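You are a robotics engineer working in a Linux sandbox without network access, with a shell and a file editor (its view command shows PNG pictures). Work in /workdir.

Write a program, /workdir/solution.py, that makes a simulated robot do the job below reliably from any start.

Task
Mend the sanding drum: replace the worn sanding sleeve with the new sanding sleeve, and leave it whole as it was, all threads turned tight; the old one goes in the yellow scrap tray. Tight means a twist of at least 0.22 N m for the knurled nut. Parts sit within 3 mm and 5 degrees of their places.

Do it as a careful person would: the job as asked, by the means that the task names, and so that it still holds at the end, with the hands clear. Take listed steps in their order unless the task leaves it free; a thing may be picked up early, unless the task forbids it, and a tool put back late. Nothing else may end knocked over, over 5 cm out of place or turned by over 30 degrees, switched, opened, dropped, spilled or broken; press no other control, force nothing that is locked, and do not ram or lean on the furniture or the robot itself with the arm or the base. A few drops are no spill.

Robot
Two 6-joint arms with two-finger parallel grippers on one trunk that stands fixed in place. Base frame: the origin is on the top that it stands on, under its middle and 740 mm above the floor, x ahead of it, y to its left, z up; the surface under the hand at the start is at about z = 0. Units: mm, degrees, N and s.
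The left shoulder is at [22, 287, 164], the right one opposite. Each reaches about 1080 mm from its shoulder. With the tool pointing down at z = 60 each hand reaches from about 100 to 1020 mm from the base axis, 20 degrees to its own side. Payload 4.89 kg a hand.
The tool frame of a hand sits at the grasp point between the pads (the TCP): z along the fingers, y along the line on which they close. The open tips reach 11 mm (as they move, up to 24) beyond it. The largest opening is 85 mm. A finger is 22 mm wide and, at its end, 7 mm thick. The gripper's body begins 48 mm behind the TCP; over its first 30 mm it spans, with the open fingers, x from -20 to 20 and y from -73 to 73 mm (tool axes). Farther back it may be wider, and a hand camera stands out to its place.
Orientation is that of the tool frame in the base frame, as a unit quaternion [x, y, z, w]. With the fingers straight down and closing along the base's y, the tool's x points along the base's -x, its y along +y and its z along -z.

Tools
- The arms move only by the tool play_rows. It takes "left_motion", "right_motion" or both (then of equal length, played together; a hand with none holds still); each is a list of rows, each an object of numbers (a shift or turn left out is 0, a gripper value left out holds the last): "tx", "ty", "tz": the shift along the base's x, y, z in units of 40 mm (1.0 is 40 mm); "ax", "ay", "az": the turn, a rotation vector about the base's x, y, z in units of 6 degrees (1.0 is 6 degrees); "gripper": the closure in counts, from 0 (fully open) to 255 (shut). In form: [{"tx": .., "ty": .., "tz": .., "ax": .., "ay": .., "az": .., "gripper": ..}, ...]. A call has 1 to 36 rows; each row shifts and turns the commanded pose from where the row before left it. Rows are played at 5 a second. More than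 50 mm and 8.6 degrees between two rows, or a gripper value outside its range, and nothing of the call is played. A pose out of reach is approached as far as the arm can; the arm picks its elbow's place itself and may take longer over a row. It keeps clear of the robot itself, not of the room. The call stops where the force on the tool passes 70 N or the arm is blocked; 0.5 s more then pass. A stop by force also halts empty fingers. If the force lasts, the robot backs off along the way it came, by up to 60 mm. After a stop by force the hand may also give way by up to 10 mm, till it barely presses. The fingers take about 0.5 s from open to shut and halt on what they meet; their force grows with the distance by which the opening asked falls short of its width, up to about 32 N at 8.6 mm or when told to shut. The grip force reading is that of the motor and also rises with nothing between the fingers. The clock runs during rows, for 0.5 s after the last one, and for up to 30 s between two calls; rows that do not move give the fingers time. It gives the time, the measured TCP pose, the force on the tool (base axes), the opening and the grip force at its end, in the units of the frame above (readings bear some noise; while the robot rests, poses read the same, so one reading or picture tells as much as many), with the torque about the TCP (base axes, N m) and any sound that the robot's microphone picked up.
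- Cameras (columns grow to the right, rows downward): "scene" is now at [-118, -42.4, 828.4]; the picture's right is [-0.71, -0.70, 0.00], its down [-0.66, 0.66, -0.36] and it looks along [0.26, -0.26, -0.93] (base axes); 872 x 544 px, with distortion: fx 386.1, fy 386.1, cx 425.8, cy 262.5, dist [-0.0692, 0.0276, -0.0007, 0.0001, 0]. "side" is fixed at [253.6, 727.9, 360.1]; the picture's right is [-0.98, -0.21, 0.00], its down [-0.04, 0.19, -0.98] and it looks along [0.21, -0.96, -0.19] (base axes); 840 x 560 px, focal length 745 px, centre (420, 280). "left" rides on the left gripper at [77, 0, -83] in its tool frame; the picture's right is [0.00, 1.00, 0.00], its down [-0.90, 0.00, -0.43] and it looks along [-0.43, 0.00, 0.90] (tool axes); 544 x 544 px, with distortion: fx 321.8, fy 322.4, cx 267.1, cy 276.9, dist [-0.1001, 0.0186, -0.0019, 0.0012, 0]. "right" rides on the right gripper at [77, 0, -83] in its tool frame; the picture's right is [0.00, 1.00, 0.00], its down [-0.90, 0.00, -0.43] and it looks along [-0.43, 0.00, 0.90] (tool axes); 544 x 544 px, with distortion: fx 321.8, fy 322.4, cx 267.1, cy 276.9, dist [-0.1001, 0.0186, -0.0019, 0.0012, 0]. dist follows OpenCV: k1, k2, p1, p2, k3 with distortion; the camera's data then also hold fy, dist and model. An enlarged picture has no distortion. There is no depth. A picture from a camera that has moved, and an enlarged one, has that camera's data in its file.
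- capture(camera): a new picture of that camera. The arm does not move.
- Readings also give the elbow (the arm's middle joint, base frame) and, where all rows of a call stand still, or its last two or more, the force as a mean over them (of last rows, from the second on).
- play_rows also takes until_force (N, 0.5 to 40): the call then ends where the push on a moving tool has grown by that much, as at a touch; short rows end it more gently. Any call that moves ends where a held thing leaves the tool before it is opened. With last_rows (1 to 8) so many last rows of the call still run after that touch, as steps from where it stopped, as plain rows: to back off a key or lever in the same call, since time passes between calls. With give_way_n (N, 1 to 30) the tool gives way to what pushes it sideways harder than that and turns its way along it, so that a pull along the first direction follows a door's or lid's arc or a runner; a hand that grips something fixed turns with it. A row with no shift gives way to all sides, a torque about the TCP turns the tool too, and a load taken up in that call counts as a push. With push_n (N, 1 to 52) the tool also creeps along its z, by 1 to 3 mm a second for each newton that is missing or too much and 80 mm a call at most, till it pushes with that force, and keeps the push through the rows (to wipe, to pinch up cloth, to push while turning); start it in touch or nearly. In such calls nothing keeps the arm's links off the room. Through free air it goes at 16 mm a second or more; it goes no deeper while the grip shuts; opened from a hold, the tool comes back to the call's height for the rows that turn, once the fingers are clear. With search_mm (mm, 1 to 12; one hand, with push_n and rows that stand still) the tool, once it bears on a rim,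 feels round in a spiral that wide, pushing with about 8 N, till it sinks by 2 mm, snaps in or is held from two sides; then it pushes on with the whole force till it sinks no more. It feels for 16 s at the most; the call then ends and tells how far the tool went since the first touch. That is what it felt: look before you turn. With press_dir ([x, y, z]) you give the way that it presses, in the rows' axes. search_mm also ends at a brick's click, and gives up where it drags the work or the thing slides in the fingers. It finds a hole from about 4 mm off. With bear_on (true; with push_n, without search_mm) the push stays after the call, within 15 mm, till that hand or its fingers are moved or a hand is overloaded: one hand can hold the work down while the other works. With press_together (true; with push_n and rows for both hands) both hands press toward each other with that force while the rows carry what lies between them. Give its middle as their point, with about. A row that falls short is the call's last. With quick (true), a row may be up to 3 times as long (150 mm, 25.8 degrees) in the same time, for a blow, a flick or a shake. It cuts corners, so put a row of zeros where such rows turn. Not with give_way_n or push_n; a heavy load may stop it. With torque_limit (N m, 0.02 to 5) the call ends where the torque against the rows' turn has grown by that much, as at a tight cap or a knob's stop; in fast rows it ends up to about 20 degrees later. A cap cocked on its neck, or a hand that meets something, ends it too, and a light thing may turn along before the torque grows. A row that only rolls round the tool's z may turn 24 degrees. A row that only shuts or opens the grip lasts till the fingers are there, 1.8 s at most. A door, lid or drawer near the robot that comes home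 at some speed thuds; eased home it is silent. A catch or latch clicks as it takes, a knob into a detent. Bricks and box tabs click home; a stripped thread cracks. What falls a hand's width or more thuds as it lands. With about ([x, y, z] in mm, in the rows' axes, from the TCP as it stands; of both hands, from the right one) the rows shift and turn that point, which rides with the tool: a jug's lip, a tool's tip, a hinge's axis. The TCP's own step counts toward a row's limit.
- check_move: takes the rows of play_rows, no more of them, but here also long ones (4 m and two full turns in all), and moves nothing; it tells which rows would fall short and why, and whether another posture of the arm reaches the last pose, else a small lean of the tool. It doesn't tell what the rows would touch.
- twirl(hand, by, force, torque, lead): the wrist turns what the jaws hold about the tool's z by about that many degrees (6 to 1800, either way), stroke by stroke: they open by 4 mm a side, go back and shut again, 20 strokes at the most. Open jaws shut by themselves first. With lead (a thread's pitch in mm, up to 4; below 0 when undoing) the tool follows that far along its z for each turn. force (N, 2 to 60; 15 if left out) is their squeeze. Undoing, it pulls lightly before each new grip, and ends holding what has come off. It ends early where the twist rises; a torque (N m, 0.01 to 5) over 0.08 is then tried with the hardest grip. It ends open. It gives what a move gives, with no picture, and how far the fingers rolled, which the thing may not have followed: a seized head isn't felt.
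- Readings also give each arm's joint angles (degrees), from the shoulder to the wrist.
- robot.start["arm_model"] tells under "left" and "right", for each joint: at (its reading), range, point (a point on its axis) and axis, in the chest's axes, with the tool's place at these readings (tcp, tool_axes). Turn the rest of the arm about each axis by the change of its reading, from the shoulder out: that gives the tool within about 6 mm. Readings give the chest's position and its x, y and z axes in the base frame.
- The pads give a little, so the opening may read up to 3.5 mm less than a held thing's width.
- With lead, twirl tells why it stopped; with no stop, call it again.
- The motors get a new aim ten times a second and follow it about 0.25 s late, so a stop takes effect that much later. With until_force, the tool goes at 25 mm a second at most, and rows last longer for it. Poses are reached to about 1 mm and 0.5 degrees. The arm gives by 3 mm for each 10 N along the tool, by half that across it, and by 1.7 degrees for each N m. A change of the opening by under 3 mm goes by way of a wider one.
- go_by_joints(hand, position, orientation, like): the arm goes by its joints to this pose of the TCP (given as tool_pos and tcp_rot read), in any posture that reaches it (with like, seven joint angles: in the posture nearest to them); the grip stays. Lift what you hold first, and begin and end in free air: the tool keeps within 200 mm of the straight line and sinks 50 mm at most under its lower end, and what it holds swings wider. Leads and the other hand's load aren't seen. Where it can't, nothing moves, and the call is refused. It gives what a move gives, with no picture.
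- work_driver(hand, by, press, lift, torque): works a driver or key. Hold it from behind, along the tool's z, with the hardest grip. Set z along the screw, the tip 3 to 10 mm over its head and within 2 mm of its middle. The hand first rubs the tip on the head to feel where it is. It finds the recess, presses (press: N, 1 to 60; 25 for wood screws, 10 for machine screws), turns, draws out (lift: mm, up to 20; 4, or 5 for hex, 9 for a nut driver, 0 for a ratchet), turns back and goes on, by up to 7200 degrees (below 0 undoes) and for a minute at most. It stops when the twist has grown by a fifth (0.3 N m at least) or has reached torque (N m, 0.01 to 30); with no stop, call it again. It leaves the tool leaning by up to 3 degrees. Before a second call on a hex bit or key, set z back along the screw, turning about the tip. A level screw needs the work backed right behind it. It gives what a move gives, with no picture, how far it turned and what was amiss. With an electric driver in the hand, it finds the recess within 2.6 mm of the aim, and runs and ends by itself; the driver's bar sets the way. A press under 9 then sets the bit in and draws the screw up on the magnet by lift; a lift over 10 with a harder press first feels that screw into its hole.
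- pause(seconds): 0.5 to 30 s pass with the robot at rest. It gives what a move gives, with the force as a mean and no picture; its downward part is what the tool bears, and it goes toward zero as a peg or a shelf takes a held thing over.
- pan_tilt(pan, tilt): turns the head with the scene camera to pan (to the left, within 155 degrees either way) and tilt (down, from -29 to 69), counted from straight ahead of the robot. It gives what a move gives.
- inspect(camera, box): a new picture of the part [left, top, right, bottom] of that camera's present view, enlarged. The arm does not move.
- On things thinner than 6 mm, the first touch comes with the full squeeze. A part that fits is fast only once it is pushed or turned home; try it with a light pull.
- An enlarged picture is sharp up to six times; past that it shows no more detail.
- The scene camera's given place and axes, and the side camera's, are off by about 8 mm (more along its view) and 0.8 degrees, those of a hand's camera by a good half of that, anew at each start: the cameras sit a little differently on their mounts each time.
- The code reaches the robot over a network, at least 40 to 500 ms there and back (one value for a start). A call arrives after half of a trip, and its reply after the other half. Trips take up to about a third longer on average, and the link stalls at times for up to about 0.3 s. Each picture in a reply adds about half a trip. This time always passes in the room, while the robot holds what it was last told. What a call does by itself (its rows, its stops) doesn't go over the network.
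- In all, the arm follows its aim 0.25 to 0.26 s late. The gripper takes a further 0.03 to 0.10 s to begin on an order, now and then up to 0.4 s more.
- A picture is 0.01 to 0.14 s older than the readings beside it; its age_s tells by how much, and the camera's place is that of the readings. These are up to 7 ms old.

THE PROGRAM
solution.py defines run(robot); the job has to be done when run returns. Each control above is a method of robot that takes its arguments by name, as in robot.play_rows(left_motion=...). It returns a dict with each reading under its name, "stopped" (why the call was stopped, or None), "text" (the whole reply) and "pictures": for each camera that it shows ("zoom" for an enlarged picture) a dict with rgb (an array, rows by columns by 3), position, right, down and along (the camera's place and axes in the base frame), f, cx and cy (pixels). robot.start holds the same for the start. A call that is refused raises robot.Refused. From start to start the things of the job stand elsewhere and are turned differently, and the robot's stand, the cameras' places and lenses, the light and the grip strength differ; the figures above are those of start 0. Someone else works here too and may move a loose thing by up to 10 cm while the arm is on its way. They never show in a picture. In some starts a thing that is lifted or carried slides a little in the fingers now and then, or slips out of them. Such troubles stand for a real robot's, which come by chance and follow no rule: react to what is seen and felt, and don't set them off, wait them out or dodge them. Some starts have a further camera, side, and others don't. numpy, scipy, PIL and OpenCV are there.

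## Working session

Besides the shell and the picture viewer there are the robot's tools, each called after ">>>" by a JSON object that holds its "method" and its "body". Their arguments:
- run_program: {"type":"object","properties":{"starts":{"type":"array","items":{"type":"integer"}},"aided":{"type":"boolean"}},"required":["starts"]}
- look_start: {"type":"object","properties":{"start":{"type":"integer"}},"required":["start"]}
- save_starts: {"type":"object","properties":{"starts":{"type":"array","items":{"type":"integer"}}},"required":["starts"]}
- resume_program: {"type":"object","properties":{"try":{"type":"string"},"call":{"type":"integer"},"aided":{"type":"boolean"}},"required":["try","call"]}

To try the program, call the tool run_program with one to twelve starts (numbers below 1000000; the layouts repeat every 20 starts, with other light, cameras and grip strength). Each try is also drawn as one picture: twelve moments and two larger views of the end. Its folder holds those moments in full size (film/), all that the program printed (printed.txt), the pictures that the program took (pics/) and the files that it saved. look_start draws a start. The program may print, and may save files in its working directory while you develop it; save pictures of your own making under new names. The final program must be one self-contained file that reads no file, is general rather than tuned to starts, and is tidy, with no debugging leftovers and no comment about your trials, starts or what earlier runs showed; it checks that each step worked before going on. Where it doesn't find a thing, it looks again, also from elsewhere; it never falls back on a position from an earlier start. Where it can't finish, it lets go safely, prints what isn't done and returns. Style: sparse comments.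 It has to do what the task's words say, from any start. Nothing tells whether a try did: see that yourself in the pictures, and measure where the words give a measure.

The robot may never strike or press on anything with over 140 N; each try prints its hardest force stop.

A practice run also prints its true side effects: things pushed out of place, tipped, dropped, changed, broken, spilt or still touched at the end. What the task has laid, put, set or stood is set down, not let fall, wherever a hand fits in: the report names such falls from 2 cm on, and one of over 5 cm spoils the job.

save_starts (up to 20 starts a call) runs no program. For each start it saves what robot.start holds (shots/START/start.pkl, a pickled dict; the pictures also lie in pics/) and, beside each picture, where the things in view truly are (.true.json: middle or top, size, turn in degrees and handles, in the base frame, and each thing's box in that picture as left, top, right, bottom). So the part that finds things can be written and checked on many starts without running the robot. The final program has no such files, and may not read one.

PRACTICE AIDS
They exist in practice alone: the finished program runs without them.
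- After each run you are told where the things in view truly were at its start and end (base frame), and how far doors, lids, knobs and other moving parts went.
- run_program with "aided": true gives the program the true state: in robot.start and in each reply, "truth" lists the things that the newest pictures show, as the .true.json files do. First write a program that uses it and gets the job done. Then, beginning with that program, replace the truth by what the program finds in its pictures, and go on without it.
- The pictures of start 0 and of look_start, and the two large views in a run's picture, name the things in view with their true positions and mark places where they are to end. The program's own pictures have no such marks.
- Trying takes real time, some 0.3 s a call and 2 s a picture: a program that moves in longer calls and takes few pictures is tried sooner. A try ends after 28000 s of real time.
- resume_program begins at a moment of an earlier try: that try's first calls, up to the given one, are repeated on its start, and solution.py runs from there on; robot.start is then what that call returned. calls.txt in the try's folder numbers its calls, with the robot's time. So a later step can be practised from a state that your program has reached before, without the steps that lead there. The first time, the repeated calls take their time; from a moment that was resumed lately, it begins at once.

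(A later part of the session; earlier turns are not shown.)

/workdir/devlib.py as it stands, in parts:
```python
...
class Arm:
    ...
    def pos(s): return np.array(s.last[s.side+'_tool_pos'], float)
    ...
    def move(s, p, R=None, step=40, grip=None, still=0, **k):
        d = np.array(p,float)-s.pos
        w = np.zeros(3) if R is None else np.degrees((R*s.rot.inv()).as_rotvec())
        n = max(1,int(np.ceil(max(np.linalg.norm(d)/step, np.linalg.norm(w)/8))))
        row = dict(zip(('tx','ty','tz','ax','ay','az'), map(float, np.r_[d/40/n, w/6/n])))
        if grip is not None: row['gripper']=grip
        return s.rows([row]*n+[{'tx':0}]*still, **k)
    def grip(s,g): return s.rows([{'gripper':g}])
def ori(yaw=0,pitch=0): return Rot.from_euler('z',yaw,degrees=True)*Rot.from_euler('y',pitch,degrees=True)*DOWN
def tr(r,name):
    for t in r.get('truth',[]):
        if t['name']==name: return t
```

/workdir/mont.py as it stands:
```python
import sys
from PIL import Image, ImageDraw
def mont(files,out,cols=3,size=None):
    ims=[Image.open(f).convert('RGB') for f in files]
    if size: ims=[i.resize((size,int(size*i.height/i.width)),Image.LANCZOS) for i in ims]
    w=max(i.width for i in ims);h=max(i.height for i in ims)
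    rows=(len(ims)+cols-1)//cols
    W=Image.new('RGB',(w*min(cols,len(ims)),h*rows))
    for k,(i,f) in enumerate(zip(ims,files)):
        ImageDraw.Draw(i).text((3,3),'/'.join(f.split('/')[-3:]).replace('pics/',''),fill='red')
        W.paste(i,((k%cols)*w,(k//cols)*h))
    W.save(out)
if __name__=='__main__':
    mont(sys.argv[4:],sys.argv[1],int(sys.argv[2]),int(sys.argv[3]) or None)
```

>>> {"method": "resume_program", "body": {"try": "004_start2", "call": 13, "aided": true}}

```text
start 2: the program ran to its end; ended at 211 s after 9 calls; force stops 0; side effects: drum nut is still touched; picture: runs/005_start2/film.png
truly, at the start (base frame, mm): new sanding sleeve middle [390.0, -116.0, 25.0], turned -114.0 degrees; pressure plate middle [350.0, 32.0, 97.0], turned -90.0 degrees; guide disc middle [350.0, 32.0, 107.0], turned -90.0 degrees; knurled nut middle [350.0, 32.0, 122.0], turned -90.0 degrees; worn sanding sleeve middle [350.0, 32.0, 67.0], turned -90.0 degrees; drum scrap top [370.0, -268.0, 4.0], turned -90.0 degrees; leaflet middle [577.0, -2.0, 133.0], turned -88.0 degrees; yellow scrap tray middle [370.0, -268.0, 15.0], turned -90.0 degrees
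truly, at the end (base frame, mm): rubber drum middle [350.0, 32.0, 67.0], turned -90.0 degrees; new sanding sleeve middle [390.0, -116.0, 25.0], turned -114.0 degrees; pressure plate middle [350.0, 32.0, 97.0], turned -90.0 degrees; guide disc middle [350.0, 32.0, 107.0], turned -90.0 degrees; knurled nut middle [350.0, 32.0, 156.0], turned 100.0 degrees; worn sanding sleeve middle [350.0, 32.0, 67.0], turned -90.0 degrees; drum scrap top [370.0, -268.0, 4.0], turned -90.0 degrees; leaflet middle [577.0, -2.0, 133.0], turned -88.0 degrees; yellow scrap tray middle [370.0, -268.0, 15.0], turned -90.0 degrees
twirl {'hand': 'right', 'by': -720, 'force': 20, 'lead': -1.25} t=163.2 p=[349.0, 32.3, 147.0] e=[0.6, -0.5, -179.7] F=[0.1, 0.8, -0.8] M=[0.01, 0.01, 0.02] w=50.7 ff=0.1 stop=None ['fingers rolled: -720.0', 'strokes: 5']
{'name': 'knurled nut', 'centre': [350.0, 32.0, 129.0], 'size': [34.0, 34.0, 18.0], 'yaw': -90.0, 'tilt': 0, 'foot_top_z': [120.0, 138.0]}
twirl {'hand': 'right', 'by': -720, 'force': 20, 'lead': -1.25} t=208.3 p=[350.0, 32.5, 152.6] e=[0.6, -0.3, -169.9] F=[-0.1, 0.1, -1.0] M=[0.01, 0.01, -0.01] w=34.0 ff=30.3 stop=it has come off its thread and is still held ['fingers rolled: -550.0', 'strokes: 4', 'stopped: it has come off its thread and is still held']
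{'name': 'knurled nut', 'centre': [350.0, 32.0, 136.0], 'size': [34.0, 34.0, 18.0], 'yaw': 100.0, 'tilt': 2, 'foot_top_z': [126.0, 146.0]}
play_rows {} t=210.1 p=[350.6, 32.0, 172.6] e=[0.6, -0.3, -169.9] F=[0.2, 0.2, -0.6] M=[0.02, -0.01, 0.0] w=34.0 ff=30.4 stop=None []
{'name': 'knurled nut', 'centre': [350.0, 32.0, 156.0], 'size': [34.0, 34.0, 18.0], 'yaw': 100.0, 'tilt': 2, 'foot_top_z': [146.0, 165.0]}
```

```bash
cd /workdir; ls $(ls -d runs/* | tail -1)/pics
```

```text
018_right.json
018_right.png
022_right.json
022_right.png
025_right.json
025_right.png
027_right.json
027_right.png
028_zoom.json
028_zoom.png
029_zoom.json
029_zoom.png
```

```bash
cd /workdir; p=runs/005_start2/pics; python3 mont.py v/a.png 3 0 $p/027_right.png $p/028_zoom.png $p/029_zoom.png
```

```text
(no output)
```

View /workdir/v/a.png

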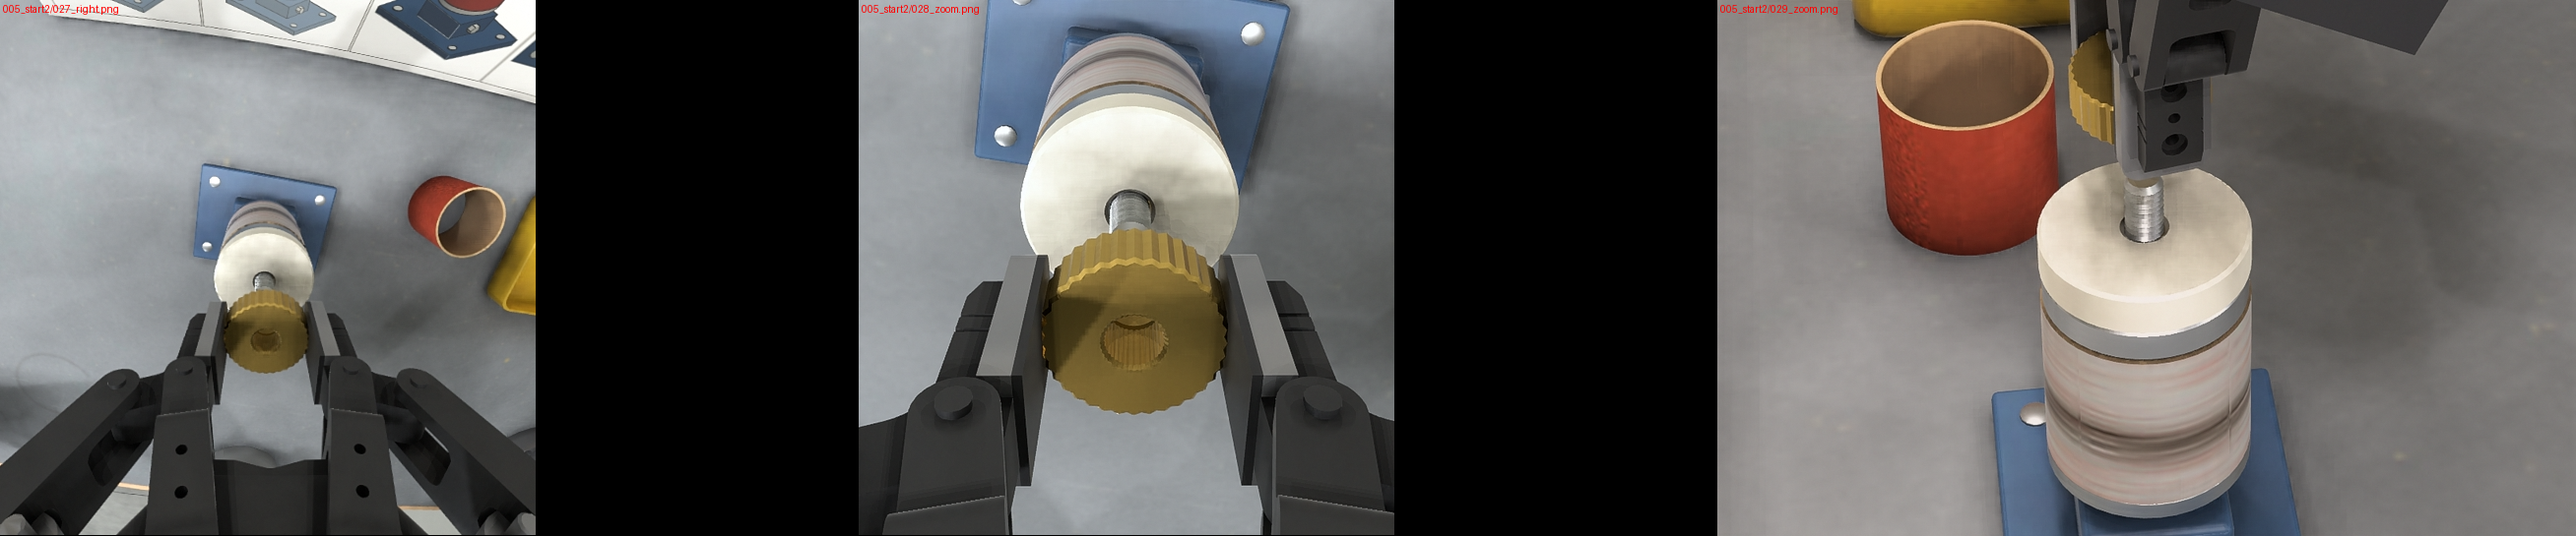

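```bash
cd /workdir; tail -3 runs/005_start2/calls.txt; cat >> devlib.py <<'EOF'
def goto(R,p,rot=None,**k):
    R.move(p,rot,still=2,**k)
    for i in range(2):
        if np.linalg.norm(R.pos-p)<0.3: break
        R.move(p,rot,still=2)
def look(robot,name=None,zoom=None):
    q=robot.capture(camera='right')
    if name: print('   TRUTH',tr(q,name))
    if zoom: robot.inspect(camera='right',box=zoom)
    return q
EOF
cat > exp.py <<'EOF'
def run(robot):
    R=Arm(robot,'right')
    R.last=robot.pause(seconds=0.5)
    c=np.array([350,32.])
    Z=[167,200,367,400]
    goto(R,[*c,190],ori(-90)); 
    R.move([260,120,190],ori(0),still=2)
    goto(R,[260,120,40],ori(0))
    R.move([260,120,15],step=3,until_force=3,still=2)
    look(robot,'knurled nut',Z)
    R.grip(100)
    R.move([260,120,100],ori(0),grip=0,still=2); look(robot,'knurled nut',Z)
    for name,z,spot,lift in (('guide disc',123.5,[240,40],180),('pressure plate',113.5,[260,-50],180)):
        R.move([*R.pos[:2],190],ori(0),grip=30,still=2)
        goto(R,[*c,190],ori(0)); look(robot,name,Z)
        goto(R,[*c,z],ori(0)); 
        R.grip(255)
        R.move([*c,lift],step=8,still=2); look(robot,name,Z)
        R.move([*spot,lift],still=2)
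        goto(R,[*spot,35],ori(0))
        R.move([*spot,12],step=3,until_force=3,still=2)
        look(robot,name,Z)
        R.grip(50)
        R.move([*spot,100],ori(0),still=2); look(robot,name,Z)
    name='worn sanding sleeve'
    R.move([*R.pos[:2],190],ori(0),grip=30,still=2)
    goto(R,[*c,190],ori(0)); look(robot,name,Z)
    goto(R,[*c,90],ori(0)); 
    R.grip(255)
    for k in range(4):
        R.move(R.pos+[0,0,15],step=5,still=2); q=look(robot,name); print(tr(q,'rubber drum'))
    R.move([*c,200],step=10,still=2); q=look(robot,name,Z); print(tr(q,'rubber drum'))
    robot.inspect(camera='scene',box=[320,250,500,470])
EOF
cat devlib.py exp.py > solution.py
```

```text
20 210.3 s capture
21 210.6 s inspect
22 210.9 s inspect
```

>>> {"method": "resume_program", "body": {"try": "005_start2", "call": 19, "aided": true}}

```text
start 2: the program crashed; ended at 204 s after 9 calls; force stops 0; side effects: drum nut is still touched; picture: runs/006_start2/film.png
truly, at the start (base frame, mm): new sanding sleeve middle [390.0, -116.0, 25.0], turned -114.0 degrees; pressure plate middle [350.0, 32.0, 97.0], turned -90.0 degrees; guide disc middle [350.0, 32.0, 107.0], turned -90.0 degrees; knurled nut middle [350.0, 32.0, 122.0], turned -90.0 degrees; worn sanding sleeve middle [350.0, 32.0, 67.0], turned -90.0 degrees; drum scrap top [370.0, -268.0, 4.0], turned -90.0 degrees; leaflet middle [577.0, -2.0, 133.0], turned -88.0 degrees; yellow scrap tray middle [370.0, -268.0, 15.0], turned -90.0 degrees
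truly, at the end (base frame, mm): new sanding sleeve middle [390.0, -116.0, 25.0], turned -114.0 degrees; pressure plate middle [350.0, 32.0, 97.0], turned -90.0 degrees; guide disc middle [350.0, 32.0, 107.0], turned -90.0 degrees; knurled nut middle [345.0, 38.0, 161.0], turned -51.0 degrees; worn sanding sleeve middle [350.0, 32.0, 67.0], turned -90.0 degrees; drum scrap top [370.0, -268.0, 4.0], turned -90.0 degrees; leaflet middle [577.0, -2.0, 133.0], turned -88.0 degrees; yellow scrap tray middle [370.0, -268.0, 15.0], turned -90.0 degrees
 -0.6, -0.8] M=[0.0, 0.02, 0.0] w=33.9 ff=30.7 stop=None ['right hand out of reach, approached as far as the arm can: row 1 (row 1: joint 6 at its end (1 is at the shoulder); short by 2.0 mm and 7.0 degrees)']
play_rows {} t=201.1 p=[348.1, 35.3, 178.5] e=[0.6, -0.3, -141.3] F=[-0.7, 0.9, -0.9] M=[0.01, -0.03, 0.01] w=33.9 ff=30.6 stop=None ['right hand out of reach, approached as far as the arm can: row 1 (row 1: joint 6 at its end (1 is at the shoulder); short by 5.0 mm and 8.0 degrees)']
play_rows {} t=202.0 p=[347.1, 35.2, 178.6] e=[0.6, -0.3, -140.8] F=[0.0, 0.2, -0.1] M=[0.03, -0.02, 0.02] w=33.9 ff=30.8 stop=None ['right hand out of reach, approached as far as the arm can: row 1 (row 1: joint 6 at its end (1 is at the shoulder); short by 9.0 mm and 8.0 degrees)']
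play_rows {} t=202.9 p=[346.3, 36.3, 177.9] e=[0.6, -0.3, -140.8] F=[0.3, 0.5, -1.1] M=[0.02, 0.02, 0.0] w=33.9 ff=30.4 stop=None ['right hand out of reach, approached as far as the arm can: row 1 (row 1: joint 6 at its end (1 is at the shoulder); short by 9.0 mm and 8.0 degrees)']
play_rows {} t=203.8 p=[345.4, 38.0, 177.4] e=[1.1, -0.3, -140.4] F=[0.3, 0.0, -2.0] M=[-0.05, -0.01, -0.01] w=33.9 ff=30.8 stop=None ['right hand out of reach, approached as far as the arm can: row 1 (row 1: joint 6 at its end (1 is at the shoulder); short by 9.0 mm and 8.0 degrees)']
Traceback (most recent call last):
  File "solution.py", line 50, in run
    R.move([260,120,15],step=3,until_force=3,still=2)
    ~~~~~~^^^^^^^^^^^^^^^^^^^^^^^^^^^^^^^^^^^^^^^^^^^
  File "solution.py", line 26, in move
    return s.rows([row]*n+[{'tx':0}]*still, **k)
           ~~~~~~^^^^^^^^^^^^^^^^^^^^^^^^^^^^^^^
  File "solution.py", line 19, in rows
    return s.call('play_rows',**{s.side+'_motion': rows}, **k)
           ~~~~~~^^^^^^^^^^^^^^^^^^^^^^^^^^^^^^^^^^^^^^^^^^^^^
  File "solution.py", line 17, in call
    s.last=getattr(s.r,name)(**k); print(name,{a:b for a,b in k.items() if 'motion' not in a},brief(s.last,s.side)); return s.last
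           ~~~~~~~~~~~~~~~~~^^^^^
Refused: the rows must be a list of 1 to 36 entries
```

```bash
cd /workdir; d=$(ls -d runs/* | tail -1); cat $d/printed.txt | sed 's/play_rows//; s/stop=None \[\]//' | cut -c1-200; ls $d/pics/*.png | xargs -n1 basename | tr '\n' ' '
```

```text
 {} t=198.4 p=[350.0, 32.9, 177.9] e=[0.2, -0.7, -141.7] F=[-0.2, 0.0, -0.8] M=[0.0, 0.03, -0.03] w=33.9 ff=29.8 stop=None ['right hand out of reach, approached as far as the arm can: row 4 (row 4: jo
 {} t=199.3 p=[348.8, 33.1, 178.3] e=[0.2, -0.7, -141.8] F=[-0.2, 0.1, -0.3] M=[-0.02, 0.0, 0.0] w=33.9 ff=30.6 stop=None ['right hand out of reach, approached as far as the arm can: row 1 (row 1: joi
 {} t=200.2 p=[349.0, 34.1, 179.0] e=[0.6, -0.3, -141.3] F=[-0.5, -0.6, -0.8] M=[0.0, 0.02, 0.0] w=33.9 ff=30.7 stop=None ['right hand out of reach, approached as far as the arm can: row 1 (row 1: joi
 {} t=201.1 p=[348.1, 35.3, 178.5] e=[0.6, -0.3, -141.3] F=[-0.7, 0.9, -0.9] M=[0.01, -0.03, 0.01] w=33.9 ff=30.6 stop=None ['right hand out of reach, approached as far as the arm can: row 1 (row 1: j
 {} t=202.0 p=[347.1, 35.2, 178.6] e=[0.6, -0.3, -140.8] F=[0.0, 0.2, -0.1] M=[0.03, -0.02, 0.02] w=33.9 ff=30.8 stop=None ['right hand out of reach, approached as far as the arm can: row 1 (row 1: jo
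 {} t=202.9 p=[346.3, 36.3, 177.9] e=[0.6, -0.3, -140.8] F=[0.3, 0.5, -1.1] M=[0.02, 0.02, 0.0] w=33.9 ff=30.4 stop=None ['right hand out of reach, approached as far as the arm can: row 1 (row 1: join
 {} t=203.8 p=[345.4, 38.0, 177.4] e=[1.1, -0.3, -140.4] F=[0.3, 0.0, -2.0] M=[-0.05, -0.01, -0.01] w=33.9 ff=30.8 stop=None ['right hand out of reach, approached as far as the arm can: row 1 (row 1: 
Traceback (most recent call last):
  File "solution.py", line 50, in run
    R.move([260,120,15],step=3,until_force=3,still=2)
    ~~~~~~^^^^^^^^^^^^^^^^^^^^^^^^^^^^^^^^^^^^^^^^^^^
  File "solution.py", line 26, in move
    return s.rows([row]*n+[{'tx':0}]*still, **k)
           ~~~~~~^^^^^^^^^^^^^^^^^^^^^^^^^^^^^^^
  File "solution.py", line 19, in rows
    return s.call('',**{s.side+'_motion': rows}, **k)
           ~~~~~~^^^^^^^^^^^^^^^^^^^^^^^^^^^^^^^^^^^^^^^^^^^^^
  File "solution.py", line 17, in call
    s.last=getattr(s.r,name)(**k); print(name,{a:b for a,b in k.items() if 'motion' not in a},brief(s.last,s.side)); return s.last
           ~~~~~~~~~~~~~~~~~^^^^^
Refused: the rows must be a list of 1 to 36 entriesls: cannot access 'runs/006_start2/pics/*.png': No such file or directory
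basename: missing operand
Try 'basename --help' for more information.
```

```bash
cd /workdir; cat > devlib.py <<'EOF'
import numpy as np, pickle
from scipy.spatial.transform import Rotation as Rot
DOWN = Rot.from_quat([0,1,0,0])
def brief(r,side='right'):
    skip=('left_','right_','chest','t:','head','right joints','left joints')
    extra=[l for l in r['text'].split('\n') if not l.startswith(skip)]
    R=Rot.from_quat(r[side+'_tcp_rot']); e=np.round((R*DOWN.inv()).as_euler('xyz',degrees=True),1)
    f=lambda v:' '.join(map(str,v))
    return f"t={r['t']} p={f(r[side+'_tool_pos'])} e={f(e)} F={f(r[side+'_wrist_force'])} M={f(r[side+'_moment'])} w={r[side+'_grip_width']} ff={r[side+'_finger_force']} {r['stopped'] or ''} {extra or ''}"
def row(d=(0,0,0),yaw=0,g=None):
    r=dict(tx=float(d[0])/40,ty=float(d[1])/40,tz=float(d[2])/40,az=float(yaw)/6)
    if g is not None: r['gripper']=int(g)
    return r
class Arm:
    def __init__(s, robot, side):
        s.r, s.side, s.last = robot, side, robot.start
        s.sync()
    def sync(s):
        s.cmd=s.pos; j=s.last[s.side+'_joint angles']; s.yaw=j[0]-j[6] if s.side=='right' else j[6]-j[0]
    @property
    def pos(s): return np.array(s.last[s.side+'_tool_pos'], float)
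    @property
    def F(s): return np.array(s.last[s.side+'_wrist_force'], float)
    def call(s,name,**k):
        s.last=getattr(s.r,name)(**k); print(name[:5],{a:b for a,b in k.items() if 'motion' not in a} or '','err',np.round(s.pos-s.cmd,1),brief(s.last,s.side)); return s.last
    def rows(s, rows, **k):
        for r in rows:
            s.cmd=s.cmd+40*np.array([r['tx'],r['ty'],r['tz']]); s.yaw+=6*r['az']
        r=s.call('play_rows',**{s.side+'_motion': rows}, **k)
        if r['stopped'] or 'push_n' in k or 'give_way_n' in k: s.sync()
        return r
    def move(s, p, yaw=None, step=40, grip=None, still=2, **k):
        d = np.array(p,float)-s.cmd
        w = 0 if yaw is None else yaw-s.yaw
        roll=np.linalg.norm(d)<1e-6
        n = max(1,int(np.ceil(max(np.linalg.norm(d)/step, abs(w)/(23.9 if roll else 8.5)))))
        return s.rows([row(d/n,w/n,grip)]*n+[row()]*still, **k)
    def grip(s,g,still=0): return s.rows([row(g=g)]+[row()]*still)
def tr(r,name):
    for t in r.get('truth',[]):
        if t['name']==name: return {k:t[k] for k in ('name','centre','yaw','tilt','size')}
def look(robot,name=None,zoom=None):
    q=robot.capture(camera='right')
    if name: print('   TRUTH',tr(q,name))
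    if zoom: robot.inspect(camera='right',box=zoom)
    return q
EOF
cat > exp.py <<'EOF'
def run(robot):
    L,R=Arm(robot,'left'),Arm(robot,'right')
    L.move([450,400,380],still=0)
    c=np.array([350,32.])
    Z=[167,200,367,400]
    R.move([*c,340]); R.move([*c,185],grip=100)
    for yaw in (90,0,-120):
        R.move(R.cmd,yaw); look(robot,None,Z)
    R.move([*c,140])
    R.grip(255,2)
    for k in range(6):
        R.rows([row((0,0,0),1.0)]*2+[row()]*2)
    for k in range(9):
        turn=205-R.yaw
        R.rows([row((0,0,turn/360*1.25/14),turn/14)]*14+[row()]*3)
        R.rows([row((0,0,1.0))]*2+[row()]*3)
        if R.F[2]>-2.5: break
        R.rows([row((0,0,-2.0)),row(g=120)]+[row(yaw=-330/14)]*14+[row(),row(g=255),row(),row()])
    look(robot,'knurled nut',Z)
    R.move([*c,185],step=8); look(robot,'knurled nut',Z)
    R.move(R.cmd,0); look(robot,'knurled nut',Z)
    R.move([260,120,185])
    R.move([260,120,40])
    R.move([260,120,15],step=3,until_force=3)
    look(robot,'knurled nut',Z)
    R.grip(100)
    R.move([260,120,100],grip=0); look(robot,'knurled nut',Z)
    for name,z,spot,lift in (('guide disc',123.5,[240,30],180),('pressure plate',113.5,[260,-60],180)):
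        R.move([*R.cmd[:2],190],grip=30,still=0)
        R.move([*c,190]); look(robot,name,Z)
        R.move([*c,z]); 
        R.grip(255,2)
        R.move([*c,lift],step=8); look(robot,name,Z)
        R.move([*spot,lift])
        R.move([*spot,35])
        R.move([*spot,12],step=3,until_force=3)
        look(robot,name,Z)
        R.grip(50)
        R.move([*spot,100]); look(robot,name,Z)
    name='worn sanding sleeve'
    R.move([*R.cmd[:2],190],grip=30,still=0)
    R.move([*c,190]); look(robot,name,Z)
    R.move([*c,90]); 
    R.grip(255,2)
    for k in range(4):
        R.move(R.cmd+[0,0,15],step=5); q=look(robot,name); print(tr(q,'rubber drum'))
    R.move([*c,200],step=10); q=look(robot,name,Z); print(tr(q,'rubber drum'))
    robot.inspect(camera='scene',box=[320,250,500,470])
EOF
cat devlib.py exp.py > solution.py
```

```text
(no output)
```

>>> {"method": "run_program", "body": {"starts": [2], "aided": true}}

```text
start 2: the program crashed; ended at 101 s after 75 calls; force stops 2, the hardest at 80 N; side effects: drum sleeve worn is still touched; picture: runs/007_start2/film.png
truly, at the start (base frame, mm): new sanding sleeve middle [390.0, -116.0, 25.0], turned -114.0 degrees; pressure plate middle [350.0, 32.0, 97.0], turned -90.0 degrees; guide disc middle [350.0, 32.0, 107.0], turned -90.0 degrees; knurled nut middle [350.0, 32.0, 122.0], turned -90.0 degrees; worn sanding sleeve middle [350.0, 32.0, 67.0], turned -90.0 degrees; drum scrap top [370.0, -268.0, 4.0], turned -90.0 degrees; leaflet middle [577.0, -2.0, 133.0], turned -88.0 degrees; yellow scrap tray middle [370.0, -268.0, 15.0], turned -90.0 degrees
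truly, at the end (base frame, mm): new sanding sleeve middle [390.0, -116.0, 25.0], turned -114.0 degrees; pressure plate middle [350.0, 32.0, 97.0], turned -57.0 degrees; guide disc middle [350.0, 32.0, 107.0], turned 17.0 degrees; knurled nut middle [350.0, 32.0, 126.0], turned -174.0 degrees; worn sanding sleeve middle [351.0, 32.0, 67.0], turned -69.0 degrees; drum scrap top [370.0, -268.0, 4.0], turned -90.0 degrees; leaflet middle [577.0, -2.0, 133.0], turned -88.0 degrees; yellow scrap tray middle [370.0, -268.0, 15.0], turned -90.0 degrees
=0.04 -0.03 -0.01 w=54.0 ff=31.0 stopped in row 7 (right hand): the force on the tool passed its limit at 80 N (the readings are from after the stop); the commanded pose is now the measured one ['stops so far: 1, the hardest at 80 N', 'stopped in row 7 (right hand): the force on the tool passed its limit at 80 N (the readings are from after the stop); the commanded pose is now the measured one']
   TRUTH {'name': 'pressure plate', 'centre': [350.0, 32.0, 97.0], 'yaw': -89.0, 'tilt': 0, 'size': [53.0, 53.0, 9.0]}
play_  err [ 83.7  91.7 -56.7] t=99.3 p=343.7 31.7 123.3 e=0.7 -0.2 0.1 F=-0.7 3.2 -2.3 M=-0.02 0.01 0.01 w=52.4 ff=26.0 stopped in row 2 (right hand): the force on the tool passed its limit at 70 N (the readings are from after the stop); the commanded pose is now the measured one ['stops so far: 2, the hardest at 80 N', 'stopped in row 2 (right hand): the force on the tool passed its limit at 70 N (the readings are from after the stop); the commanded pose is now the measured one']
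play_  err [54.7 74.3 73.2] t=100.5 p=314.7 14.3 108.2 e=2.9 -0.8 1.5 F=-0.9 -1.5 -0.2 M=-0.02 0.08 -0.01 w=0.0 ff=21.9 stopped in row 3 (right hand): the held thing left the tool; the commanded pose is now the measured one ['stops so far: 2, the hardest at 80 N', 'stopped in row 3 (right hand): the held thing left the tool; the commanded pose is now the measured one']
Traceback (most recent call last):
  File "solution.py", line 82, in run
    R.move([*spot,12],step=3,until_force=3)
    ~~~~~~^^^^^^^^^^^^^^^^^^^^^^^^^^^^^^^^^
  File "solution.py", line 37, in move
    return s.rows([row(d/n,w/n,grip)]*n+[row()]*still, **k)
           ~~~~~~^^^^^^^^^^^^^^^^^^^^^^^^^^^^^^^^^^^^^^^^^^
  File "solution.py", line 29, in rows
    r=s.call('play_rows',**{s.side+'_motion': rows}, **k)
  File "solution.py", line 25, in call
    s.last=getattr(s.r,name)(**k); print(name[:5],{a:b for a,b in k.items() if 'motion' not in a} or '','err',np.round(s.pos-s.cmd,1),brief(s.last,s.side)); return s.last
           ~~~~~~~~~~~~~~~~~^^^^^
Refused: the rows must be a list of 1 to 36 entries
```

```bash
cd /workdir; d=$(ls -d runs/* | tail -1); cat $d/printed.txt | sed 's/play_ *//' | cut -c1-200; ls $d/pics/*.png | xargs -n1 basename | tr '\n' ' '
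```

```text
err [-0.3  1.3  0.6] t=2.1 p=449.7 401.3 380.6 e=-0.3 -0.2 0.0 F=0.0 -0.2 -0.4 M=0.03 0.01 0.03 w=85.3 ff=0.0  
err [-1.5 -1.8  1.6] t=5.0 p=348.5 30.2 341.6 e=0.0 0.0 0.0 F=0.1 -1.1 0.0 M=-0.01 0.01 0.0 w=85.1 ff=0.1  
err [-0.2  0.9 -0.6] t=6.9 p=349.8 32.9 184.4 e=0.0 0.0 0.0 F=0.2 0.1 0.8 M=0.0 0.01 0.01 w=52.2 ff=0.0  
err [-0.2  0.8 -0.7] t=8.8 p=349.8 32.8 184.3 e=0.1 -0.1 90.0 F=0.1 -0.6 0.4 M=0.0 -0.01 0.0 w=52.2 ff=0.0  
err [-0.3 -0.2  0. ] t=11.2 p=349.7 31.8 185.0 e=-0.0 -0.1 0.1 F=0.9 0.0 0.2 M=0.01 0.01 0.02 w=52.2 ff=0.1  
err [-0.1  0.9 -0.2] t=14.1 p=349.9 32.9 184.8 e=-0.1 -0.2 -119.9 F=-0.5 0.3 0.5 M=0.0 -0.01 0.04 w=52.2 ff=0.1  
err [-0.2  0.2  0.2] t=16.1 p=349.8 32.2 140.2 e=-0.1 -0.2 -119.7 F=0.9 0.3 -0.2 M=-0.03 0.0 0.02 w=52.2 ff=0.1  
err [-0.1  0.1  0.6] t=17.6 p=349.9 32.1 140.6 e=-0.1 -0.2 -119.7 F=3.3 -0.2 0.0 M=0.12 0.17 -0.02 w=33.9 ff=31.0  
err [-0.1  0.1  0.5] t=19.1 p=349.9 32.1 140.5 e=-0.1 -0.2 -118.2 F=-0.3 0.5 1.9 M=-0.05 -0.11 0.05 w=33.9 ff=30.8  
err [-0.1  0.2  0.5] t=20.6 p=349.9 32.2 140.5 e=-0.0 -0.3 -116.2 F=1.9 -4.5 3.1 M=0.0 0.05 -0.09 w=33.9 ff=30.4  
err [-0.1  0.1  0.5] t=22.1 p=349.9 32.1 140.5 e=0.0 0.0 -114.1 F=-0.6 -0.5 0.9 M=-0.15 -0.25 0.07 w=33.9 ff=30.8  
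err [-0.1  0.1  0.5] t=23.6 p=349.9 32.1 140.5 e=0.0 0.0 -112.2 F=0.0 -0.5 0.0 M=0.16 0.23 -0.09 w=33.9 ff=30.5  
err [-0.1  0.1  0.5] t=25.1 p=349.9 32.1 140.5 e=0.0 0.0 -110.2 F=3.5 -0.4 0.7 M=0.09 0.15 -0.07 w=33.9 ff=30.3  
err [-0.1  0.1  0.5] t=26.6 p=349.9 32.1 140.5 e=0.0 0.0 -108.0 F=2.4 -0.5 2.8 M=-0.07 -0.12 0.02 w=33.9 ff=30.5  
err [-0.2 -0.1  0.6] t=30.6 p=349.8 31.9 141.7 e=0.1 0.1 -154.9 F=3.5 -0.3 2.1 M=-0.1 -0.09 0.02 w=33.9 ff=31.2  
err [-0.2 -0.1 -1.4] t=32.3 p=349.8 31.9 141.7 e=0.1 0.1 -155.0 F=0.0 0.1 -5.7 M=-0.15 -0.13 -0.01 w=33.9 ff=30.8  
err [-0.2 -0.3  0.3] t=37.6 p=349.8 31.7 141.4 e=-0.1 -0.1 -125.1 F=0.1 0.0 -0.5 M=-0.12 -0.11 -0.01 w=33.9 ff=30.4  
err [-0.1 -0.2  0.7] t=41.7 p=349.9 31.8 142.9 e=-0.0 -0.2 -155.2 F=0.5 -0.3 -0.1 M=-0.01 0.01 0.06 w=33.9 ff=30.7  
err [-0.1 -0.2 -1.3] t=43.4 p=349.9 31.8 142.9 e=-0.0 -0.1 -155.3 F=5.4 0.2 -4.4 M=0.09 0.01 -0.02 w=33.9 ff=30.1  
err [0.1 0.1 1.1] t=48.8 p=350.1 32.1 143.3 e=-0.1 -0.1 -125.2 F=1.8 -1.6 1.2 M=-0.03 -0.04 -0.01 w=33.9 ff=30.8  
err [0.1 0.2 1.3] t=52.9 p=350.1 32.2 144.7 e=0.0 0.1 -154.8 F=-0.7 -1.3 2.8 M=0.0 0.02 0.0 w=33.9 ff=30.6  
err [ 0.1  0.1 -0.7] t=54.6 p=350.1 32.1 144.7 e=0.0 0.2 -154.9 F=4.1 0.7 -2.2 M=0.08 0.05 0.01 w=33.9 ff=30.4  
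   TRUTH {'name': 'knurled nut', 'centre': [350.0, 32.0, 126.0], 'yaw': 175.0, 'tilt': 0, 'size': [34.0, 34.0, 18.0]}
err [ -0.8   0.8 -12.3] t=56.7 p=349.2 32.8 172.7 e=-0.2 0.3 -155.0 F=-0.3 -0.1 0.3 M=-0.01 -0.01 -0.03 w=0.0 ff=23.2 stopped in row 5 (right hand): the held thing left the tool; the commanded pose is
   TRUTH {'name': 'knurled nut', 'centre': [350.0, 32.0, 126.0], 'yaw': 175.0, 'tilt': 0, 'size': [34.0, 34.0, 18.0]}
err [-0.2 -0.2 -0.4] t=60.2 p=349.0 32.6 172.3 e=-0.5 0.2 -0.1 F=0.0 -0.4 -0.8 M=-0.01 0.01 0.01 w=0.0 ff=23.1  
   TRUTH {'name': 'knurled nut', 'centre': [350.0, 32.0, 126.0], 'yaw': 175.0, 'tilt': 0, 'size': [34.0, 34.0, 18.0]}
err [-1.4  0.6  0.1] t=62.6 p=258.6 120.6 185.1 e=-0.5 0.2 -0.0 F=0.2 0.7 0.7 M=0.01 -0.01 -0.03 w=0.0 ff=23.2  
err [0.  2.8 0.7] t=64.5 p=260.0 122.8 40.7 e=-0.2 0.3 -0.0 F=0.0 0.6 -0.2 M=-0.03 0.01 -0.02 w=0.0 ff=23.6  
{'until_force': 3} err [0.2 0.2 8.9] t=66.8 p=260.2 120.2 23.9 e=-0.2 0.3 -0.0 F=1.1 -0.3 2.2 M=0.01 -0.04 -0.01 w=0.0 ff=23.1 stopped in row 8 (right hand): the force on the tool changed by as much a
   TRUTH {'name': 'knurled nut', 'centre': [350.0, 32.0, 126.0], 'yaw': 175.0, 'tilt': 0, 'size': [34.0, 34.0, 18.0]}
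err [-0.1 -0.1  0.1] t=68.6 p=260.1 120.1 24.0 e=-0.2 0.3 -0.0 F=-0.4 -0.1 0.7 M=0.03 0.01 0.02 w=52.0 ff=0.0  
err [ 0.  -1.3  0.1] t=70.1 p=260.0 118.7 100.1 e=-0.2 0.3 -0.1 F=0.3 -0.7 -0.3 M=0.0 0.0 -0.01 w=85.2 ff=0.1  
   TRUTH {'name': 'knurled nut', 'centre': [350.0, 32.0, 126.0], 'yaw': 175.0, 'tilt': 0, 'size': [34.0, 34.0, 18.0]}
err [-2.  -1.2  1.2] t=71.9 p=258.0 118.8 191.2 e=-0.1 0.2 -0.1 F=0.0 0.5 -0.6 M=0.03 -0.01 -0.01 w=75.4 ff=0.1  
err [ 0.6 -0.8  0.2] t=73.8 p=350.6 31.2 190.2 e=-0.2 0.3 -0.0 F=0.6 0.4 0.1 M=-0.03 0.03 0.01 w=75.4 ff=0.0  
   TRUTH {'name': 'guide disc', 'centre': [350.0, 32.0, 107.0], 'yaw': -90.0, 'tilt': 0, 'size': [54.0, 54.0, 12.0]}
err [ 0.3 -1.9 -1.3] t=75.8 p=350.3 30.1 122.2 e=-0.2 0.3 -0.1 F=0.9 -0.3 0.8 M=0.01 0.01 0.01 w=75.4 ff=0.1  
err [ 0.1 -0.4 -0.5] t=77.8 p=350.1 31.6 123.0 e=0.1 0.2 0.0 F=0.6 3.2 1.7 M=0.02 0.03 -0.01 w=53.9 ff=30.7  
err [ -0.5  -1.2 -21.2] t=79.7 p=349.5 30.8 158.8 e=0.5 0.0 0.0 F=-0.8 -1.4 9.5 M=-0.08 0.05 0.04 w=0.4 ff=22.9 stopped in row 6 (right hand): the held thing left the tool; the commanded pose is now t
   TRUTH {'name': 'guide disc', 'centre': [350.0, 32.0, 107.0], 'yaw': -90.0, 'tilt': 0, 'size': [54.0, 54.0, 12.0]}
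err [ 0.9 -0.7 -5. ] t=81.9 p=240.9 29.3 175.0 e=0.3 0.1 0.0 F=0.0 0.2 -0.5 M=-0.02 0.02 -0.01 w=0.4 ff=23.2  
err [-0.3 -0.9 -4.6] t=83.8 p=239.7 29.1 30.4 e=0.3 0.1 0.0 F=0.4 0.3 -0.2 M=0.01 0.03 -0.01 w=0.4 ff=23.5  
{'until_force': 3} err [-0.2 -0.9 12. ] t=85.3 p=239.8 29.1 24.0 e=0.3 0.1 0.0 F=0.5 -0.4 1.7 M=0.02 -0.04 0.0 w=0.4 ff=23.3 stopped in row 4 (right hand): the force on the tool changed by as much as 
   TRUTH {'name': 'guide disc', 'centre': [350.0, 32.0, 107.0], 'yaw': -90.0, 'tilt': 0, 'size': [54.0, 54.0, 12.0]}
err [0.  0.1 0.1] t=87.1 p=239.8 29.2 24.1 e=0.3 0.1 0.0 F=0.1 0.5 -0.5 M=0.0 0.02 0.02 w=68.0 ff=0.1  
err [-1.2  1.2  0.3] t=88.6 p=238.8 31.2 100.3 e=0.3 0.1 0.0 F=0.6 0.8 0.7 M=0.01 0.0 -0.01 w=68.0 ff=0.1  
   TRUTH {'name': 'guide disc', 'centre': [350.0, 32.0, 107.0], 'yaw': -90.0, 'tilt': 0, 'size': [54.0, 54.0, 12.0]}
err [ 0.6 -0.1 -0.6] t=90.4 p=240.6 29.9 189.4 e=0.5 0.0 0.0 F=0.2 -0.9 -1.1 M=-0.01 -0.01 0.02 w=75.2 ff=0.0  
err [0.4 1.3 0.6] t=92.1 p=350.4 33.3 190.6 e=0.3 0.1 0.0 F=0.4 -0.1 0.3 M=0.0 0.01 0.03 w=75.2 ff=0.1  
   TRUTH {'name': 'pressure plate', 'centre': [350.0, 32.0, 97.0], 'yaw': -90.0, 'tilt': 0, 'size': [53.0, 53.0, 9.0]}
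err [ 0.9  0.1 -0.2] t=94.4 p=350.9 32.1 113.3 e=0.3 0.1 0.0 F=0.2 -0.6 0.4 M=-0.01 0.05 0.01 w=75.2 ff=0.1  
err [1.  0.1 0.3] t=95.8 p=351.0 32.1 113.8 e=0.3 0.0 0.0 F=0.5 0.6 3.2 M=0.02 0.0 0.01 w=53.6 ff=30.6  
err [ -0.6  -0.1 -57.5] t=97.8 p=349.4 31.9 122.5 e=-0.3 0.5 -0.1 F=0.1 0.9 -0.5 M=0.04 -0.03 -0.01 w=54.0 ff=31.0 stopped in row 7 (right hand): the force on the tool passed its limit at 80 N (the re
   TRUTH {'name': 'pressure plate', 'centre': [350.0, 32.0, 97.0], 'yaw': -89.0, 'tilt': 0, 'size': [53.0, 53.0, 9.0]}
err [ 83.7  91.7 -56.7] t=99.3 p=343.7 31.7 123.3 e=0.7 -0.2 0.1 F=-0.7 3.2 -2.3 M=-0.02 0.01 0.01 w=52.4 ff=26.0 stopped in row 2 (right hand): the force on the tool passed its limit at 70 N (the rea
err [54.7 74.3 73.2] t=100.5 p=314.7 14.3 108.2 e=2.9 -0.8 1.5 F=-0.9 -1.5 -0.2 M=-0.02 0.08 -0.01 w=0.0 ff=21.9 stopped in row 3 (right hand): the held thing left the tool; the commanded pose is now 
Traceback (most recent call last):
  File "solution.py", line 82, in run
    R.move([*spot,12],step=3,until_force=3)
    ~~~~~~^^^^^^^^^^^^^^^^^^^^^^^^^^^^^^^^^
  File "solution.py", line 37, in move
    return s.rows([row(d/n,w/n,grip)]*n+[row()]*still, **k)
           ~~~~~~^^^^^^^^^^^^^^^^^^^^^^^^^^^^^^^^^^^^^^^^^^
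  File "solution.py", line 29, in rows
    r=s.call('rows',**{s.side+'_motion': rows}, **k)
  File "solution.py", line 25, in call
    s.last=getattr(s.r,name)(**k); print(name[:5],{a:b for a,b in k.items() if 'motion' not in a} or '','err',np.round(s.pos-s.cmd,1),brief(s.last,s.side)); return s.last
           ~~~~~~~~~~~~~~~~~^^^^^
Refused: the rows must be a list of 1 to 36 entries
000_left.png 000_right.png 000_scene.png 000_side.png 006_right.png 007_zoom.png 010_right.png 011_zoom.png 013_right.png 014_zoom.png 038_right.png 039_zoom.png 041_right.png 042_zoom.png 045_right.png 046_zoom.png 051_right.png 052_zoom.png 055_right.png 056_zoom.png 060_right.png 061_zoom.png 066_right.png 067_zoom.png 072_right.png 073_zoom.png 076_right.png 077_zoom.png 081_right.png 082_zoom.png 087_right.png 088_zoom.png 
```

```bash
cd /workdir; cat >> devlib.py <<'EOF'
def settle(R,p,tol=0.3):
    for i in range(3):
        e=np.array(p,float)-R.pos
        if np.linalg.norm(e)<tol: break
        R.rows([row(e),row()])
def ok(r):
    if r['stopped']: raise SystemExit('stopped')
EOF
cat > exp.py <<'EOF'
def run(robot):
    try: work(robot)
    except SystemExit as e: print(e)
def work(robot):
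    L,R=Arm(robot,'left'),Arm(robot,'right')
    L.move([450,400,380],still=0)
    c=np.array([350,32.])
    Z=[167,200,367,400]
    R.move([*c,340],still=0); R.move([*c,185],grip=100,still=0)
    R.move(R.cmd,-125,still=0)
    R.move([*c,140],step=15); settle(R,[*c,140])
    R.grip(255,1)
    z=R.pos[2]
    for k in range(12):
        pre=[] if k==0 else [row((0,0,-3.0)),row(g=120)]+[row(yaw=-330/14)]*14+[row(g=255)]
        R.rows(pre+[row((0,0,330/360*1.25/14),330/14)]*14+[row((0,0,3.0)),row()])
        print('rise',R.pos[2]-z, R.cmd[2]-R.pos[2]); z=R.pos[2]
        if R.cmd[2]-R.pos[2]<1.0 and k>3: break
    look(robot,'knurled nut',Z)
    ok(R.move([*c,175],step=5,until_force=8)); look(robot,'knurled nut',Z)
    R.move(R.cmd,0); look(robot,'knurled nut',Z)
    R.move([260,120,175],still=0)
    R.move([260,120,40])
    R.move([260,120,15],step=3,until_force=3)
    look(robot,'knurled nut',Z)
    R.grip(100)
    R.move([260,120,100],grip=0); look(robot,'knurled nut',Z)
    for name,z,spot,lift in (('guide disc',123.5,[240,30],170),('pressure plate',113.5,[260,-60],170)):
        R.move([*R.cmd[:2],190],grip=30,still=0)
        R.move([*c,190]); look(robot,name,Z)
        R.move([*c,z],step=15); settle(R,[*c,z]) 
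        R.grip(255,1)
        ok(R.move([*c,lift],step=5,until_force=10)); look(robot,name,Z)
        R.move([*spot,lift],still=0)
        R.move([*spot,35])
        R.move([*spot,12],step=3,until_force=3)
        look(robot,name,Z)
        R.grip(50)
        R.move([*spot,100]); look(robot,name,Z)
    name='worn sanding sleeve'
    R.move([*R.cmd[:2],190],grip=30,still=0)
    R.move([*c,190]); look(robot,name,Z)
    R.move([*c,90],step=15); settle(R,[*c,90]) 
    R.grip(255,1)
    for k in range(4):
        R.move(R.cmd+[0,0,15],step=5); q=look(robot,name); print(tr(q,'rubber drum'))
    R.move([*c,200],step=10); q=look(robot,name,Z); print(tr(q,'rubber drum'))
    robot.inspect(camera='scene',box=[320,250,500,470])
EOF
cat devlib.py exp.py > solution.py
```

```text
(no output)
```

>>> {"method": "run_program", "body": {"starts": [2], "aided": true}}

```text
start 2: the program ran to its end; ended at 150 s after 94 calls; force stops 0; side effects: drum sleeve worn is still touched; picture: runs/008_start2/film.png
truly, at the start (base frame, mm): new sanding sleeve middle [390.0, -116.0, 25.0], turned -114.0 degrees; pressure plate middle [350.0, 32.0, 97.0], turned -90.0 degrees; guide disc middle [350.0, 32.0, 107.0], turned -90.0 degrees; knurled nut middle [350.0, 32.0, 122.0], turned -90.0 degrees; worn sanding sleeve middle [350.0, 32.0, 67.0], turned -90.0 degrees; drum scrap top [370.0, -268.0, 4.0], turned -90.0 degrees; leaflet middle [577.0, -2.0, 133.0], turned -88.0 degrees; yellow scrap tray middle [370.0, -268.0, 15.0], turned -90.0 degrees
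truly, at the end (base frame, mm): rubber drum middle [350.0, 34.0, 156.0], turned -89.0 degrees; new sanding sleeve middle [390.0, -116.0, 25.0], turned -114.0 degrees; pressure plate middle [260.0, -60.0, 5.0], turned -90.0 degrees; guide disc middle [239.0, 30.0, 6.0], turned -90.0 degrees; knurled nut middle [260.0, 121.0, 9.0], turned -143.0 degrees; worn sanding sleeve middle [350.0, 34.0, 175.0], turned -90.0 degrees; drum scrap top [370.0, -268.0, 4.0], turned -90.0 degrees; leaflet middle [577.0, -2.0, 133.0], turned -88.0 degrees; yellow scrap tray middle [370.0, -268.0, 15.0], turned -90.0 degrees

   TRUTH {'name': 'worn sanding sleeve', 'centre': [350.0, 32.0, 67.0], 'yaw': -90.0, 'tilt': 0, 'size': [55.0, 55.0, 49.0]}
play_  err [-0.4  0.1 -0.9] t=134.1 p=349.6 32.1 89.1 e=0.1 -0.1 -0.1 F=-0.2 0.5 -0.2 M=-0.02 -0.01 0.0 w=75.0 ff=0.0  
play_  err [-0.2  0.1 -1.8] t=135.2 p=350.2 32.0 89.1 e=0.0 -0.1 -0.1 F=0.9 0.1 0.8 M=-0.01 0.01 0.01 w=75.0 ff=0.0  
play_  err [-0.2  0.3 -1.4] t=136.3 p=350.0 32.2 90.4 e=0.1 -0.1 -0.1 F=0.0 0.3 0.1 M=0.0 -0.04 0.01 w=75.0 ff=0.0  
play_  err [-0.2  0.5 -1. ] t=137.4 p=350.0 32.2 90.4 e=0.1 -0.1 -0.1 F=-0.2 -1.4 -0.7 M=0.01 -0.01 0.01 w=75.0 ff=0.0  
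play_  err [-0.3  0.5 -0.8] t=138.8 p=349.9 32.2 90.6 e=0.0 -0.1 -0.1 F=-0.7 -0.1 -0.4 M=0.02 -0.01 0.02 w=54.8 ff=30.7  
play_  err [-0.1  0.4 -0. ] t=140.5 p=350.1 32.1 106.4 e=0.0 -0.1 -0.1 F=0.5 0.3 -0.2 M=-0.02 0.0 -0.03 w=54.8 ff=30.6  
   TRUTH {'name': 'worn sanding sleeve', 'centre': [350.0, 32.0, 82.0], 'yaw': -90.0, 'tilt': 0, 'size': [55.0, 55.0, 49.0]}
{'name': 'rubber drum', 'centre': [350.0, 32.0, 67.0], 'yaw': -90.0, 'tilt': 0, 'size': [50.0, 50.0, 50.0]}
play_  err [-0.5  0.1 -1.7] t=142.5 p=349.7 31.8 119.7 e=0.0 -0.1 -0.1 F=0.1 0.2 -1.0 M=0.01 0.01 -0.01 w=53.7 ff=26.5  
   TRUTH {'name': 'worn sanding sleeve', 'centre': [350.0, 32.0, 96.0], 'yaw': -90.0, 'tilt': 0, 'size': [55.0, 55.0, 49.0]}
{'name': 'rubber drum', 'centre': [350.0, 32.0, 77.0], 'yaw': -90.0, 'tilt': 0, 'size': [50.0, 50.0, 50.0]}
play_  err [ 0.5  0.2 -0.6] t=144.7 p=350.7 31.9 135.8 e=0.0 -0.1 -0.1 F=-0.4 0.7 -1.8 M=0.01 -0.01 0.04 w=53.7 ff=26.4  
   TRUTH {'name': 'worn sanding sleeve', 'centre': [350.0, 32.0, 112.0], 'yaw': -90.0, 'tilt': 0, 'size': [55.0, 55.0, 49.0]}
{'name': 'rubber drum', 'centre': [350.0, 32.0, 93.0], 'yaw': -90.0, 'tilt': 0, 'size': [50.0, 50.0, 50.0]}
play_  err [ 0.   0.7 -0.2] t=146.6 p=350.2 32.4 151.2 e=0.0 -0.1 -0.1 F=-0.6 0.2 -1.2 M=0.02 0.01 0.0 w=53.7 ff=27.1  
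   TRUTH {'name': 'worn sanding sleeve', 'centre': [350.0, 32.0, 127.0], 'yaw': -90.0, 'tilt': 0, 'size': [55.0, 55.0, 49.0]}
{'name': 'rubber drum', 'centre': [350.0, 32.0, 109.0], 'yaw': -90.0, 'tilt': 0, 'size': [50.0, 50.0, 50.0]}
play_  err [ 0.1  2.  -1. ] t=149.0 p=350.1 34.0 199.0 e=0.0 -0.1 -0.1 F=0.4 -0.7 -1.9 M=-0.01 0.02 0.02 w=53.7 ff=27.0  
   TRUTH {'name': 'worn sanding sleeve', 'centre': [350.0, 34.0, 175.0], 'yaw': -90.0, 'tilt': 1, 'size': [55.0, 55.0, 49.0]}
{'name': 'rubber drum', 'centre': [350.0, 34.0, 156.0], 'yaw': -89.0, 'tilt': 1, 'size': [50.0, 50.0, 50.0]}
```

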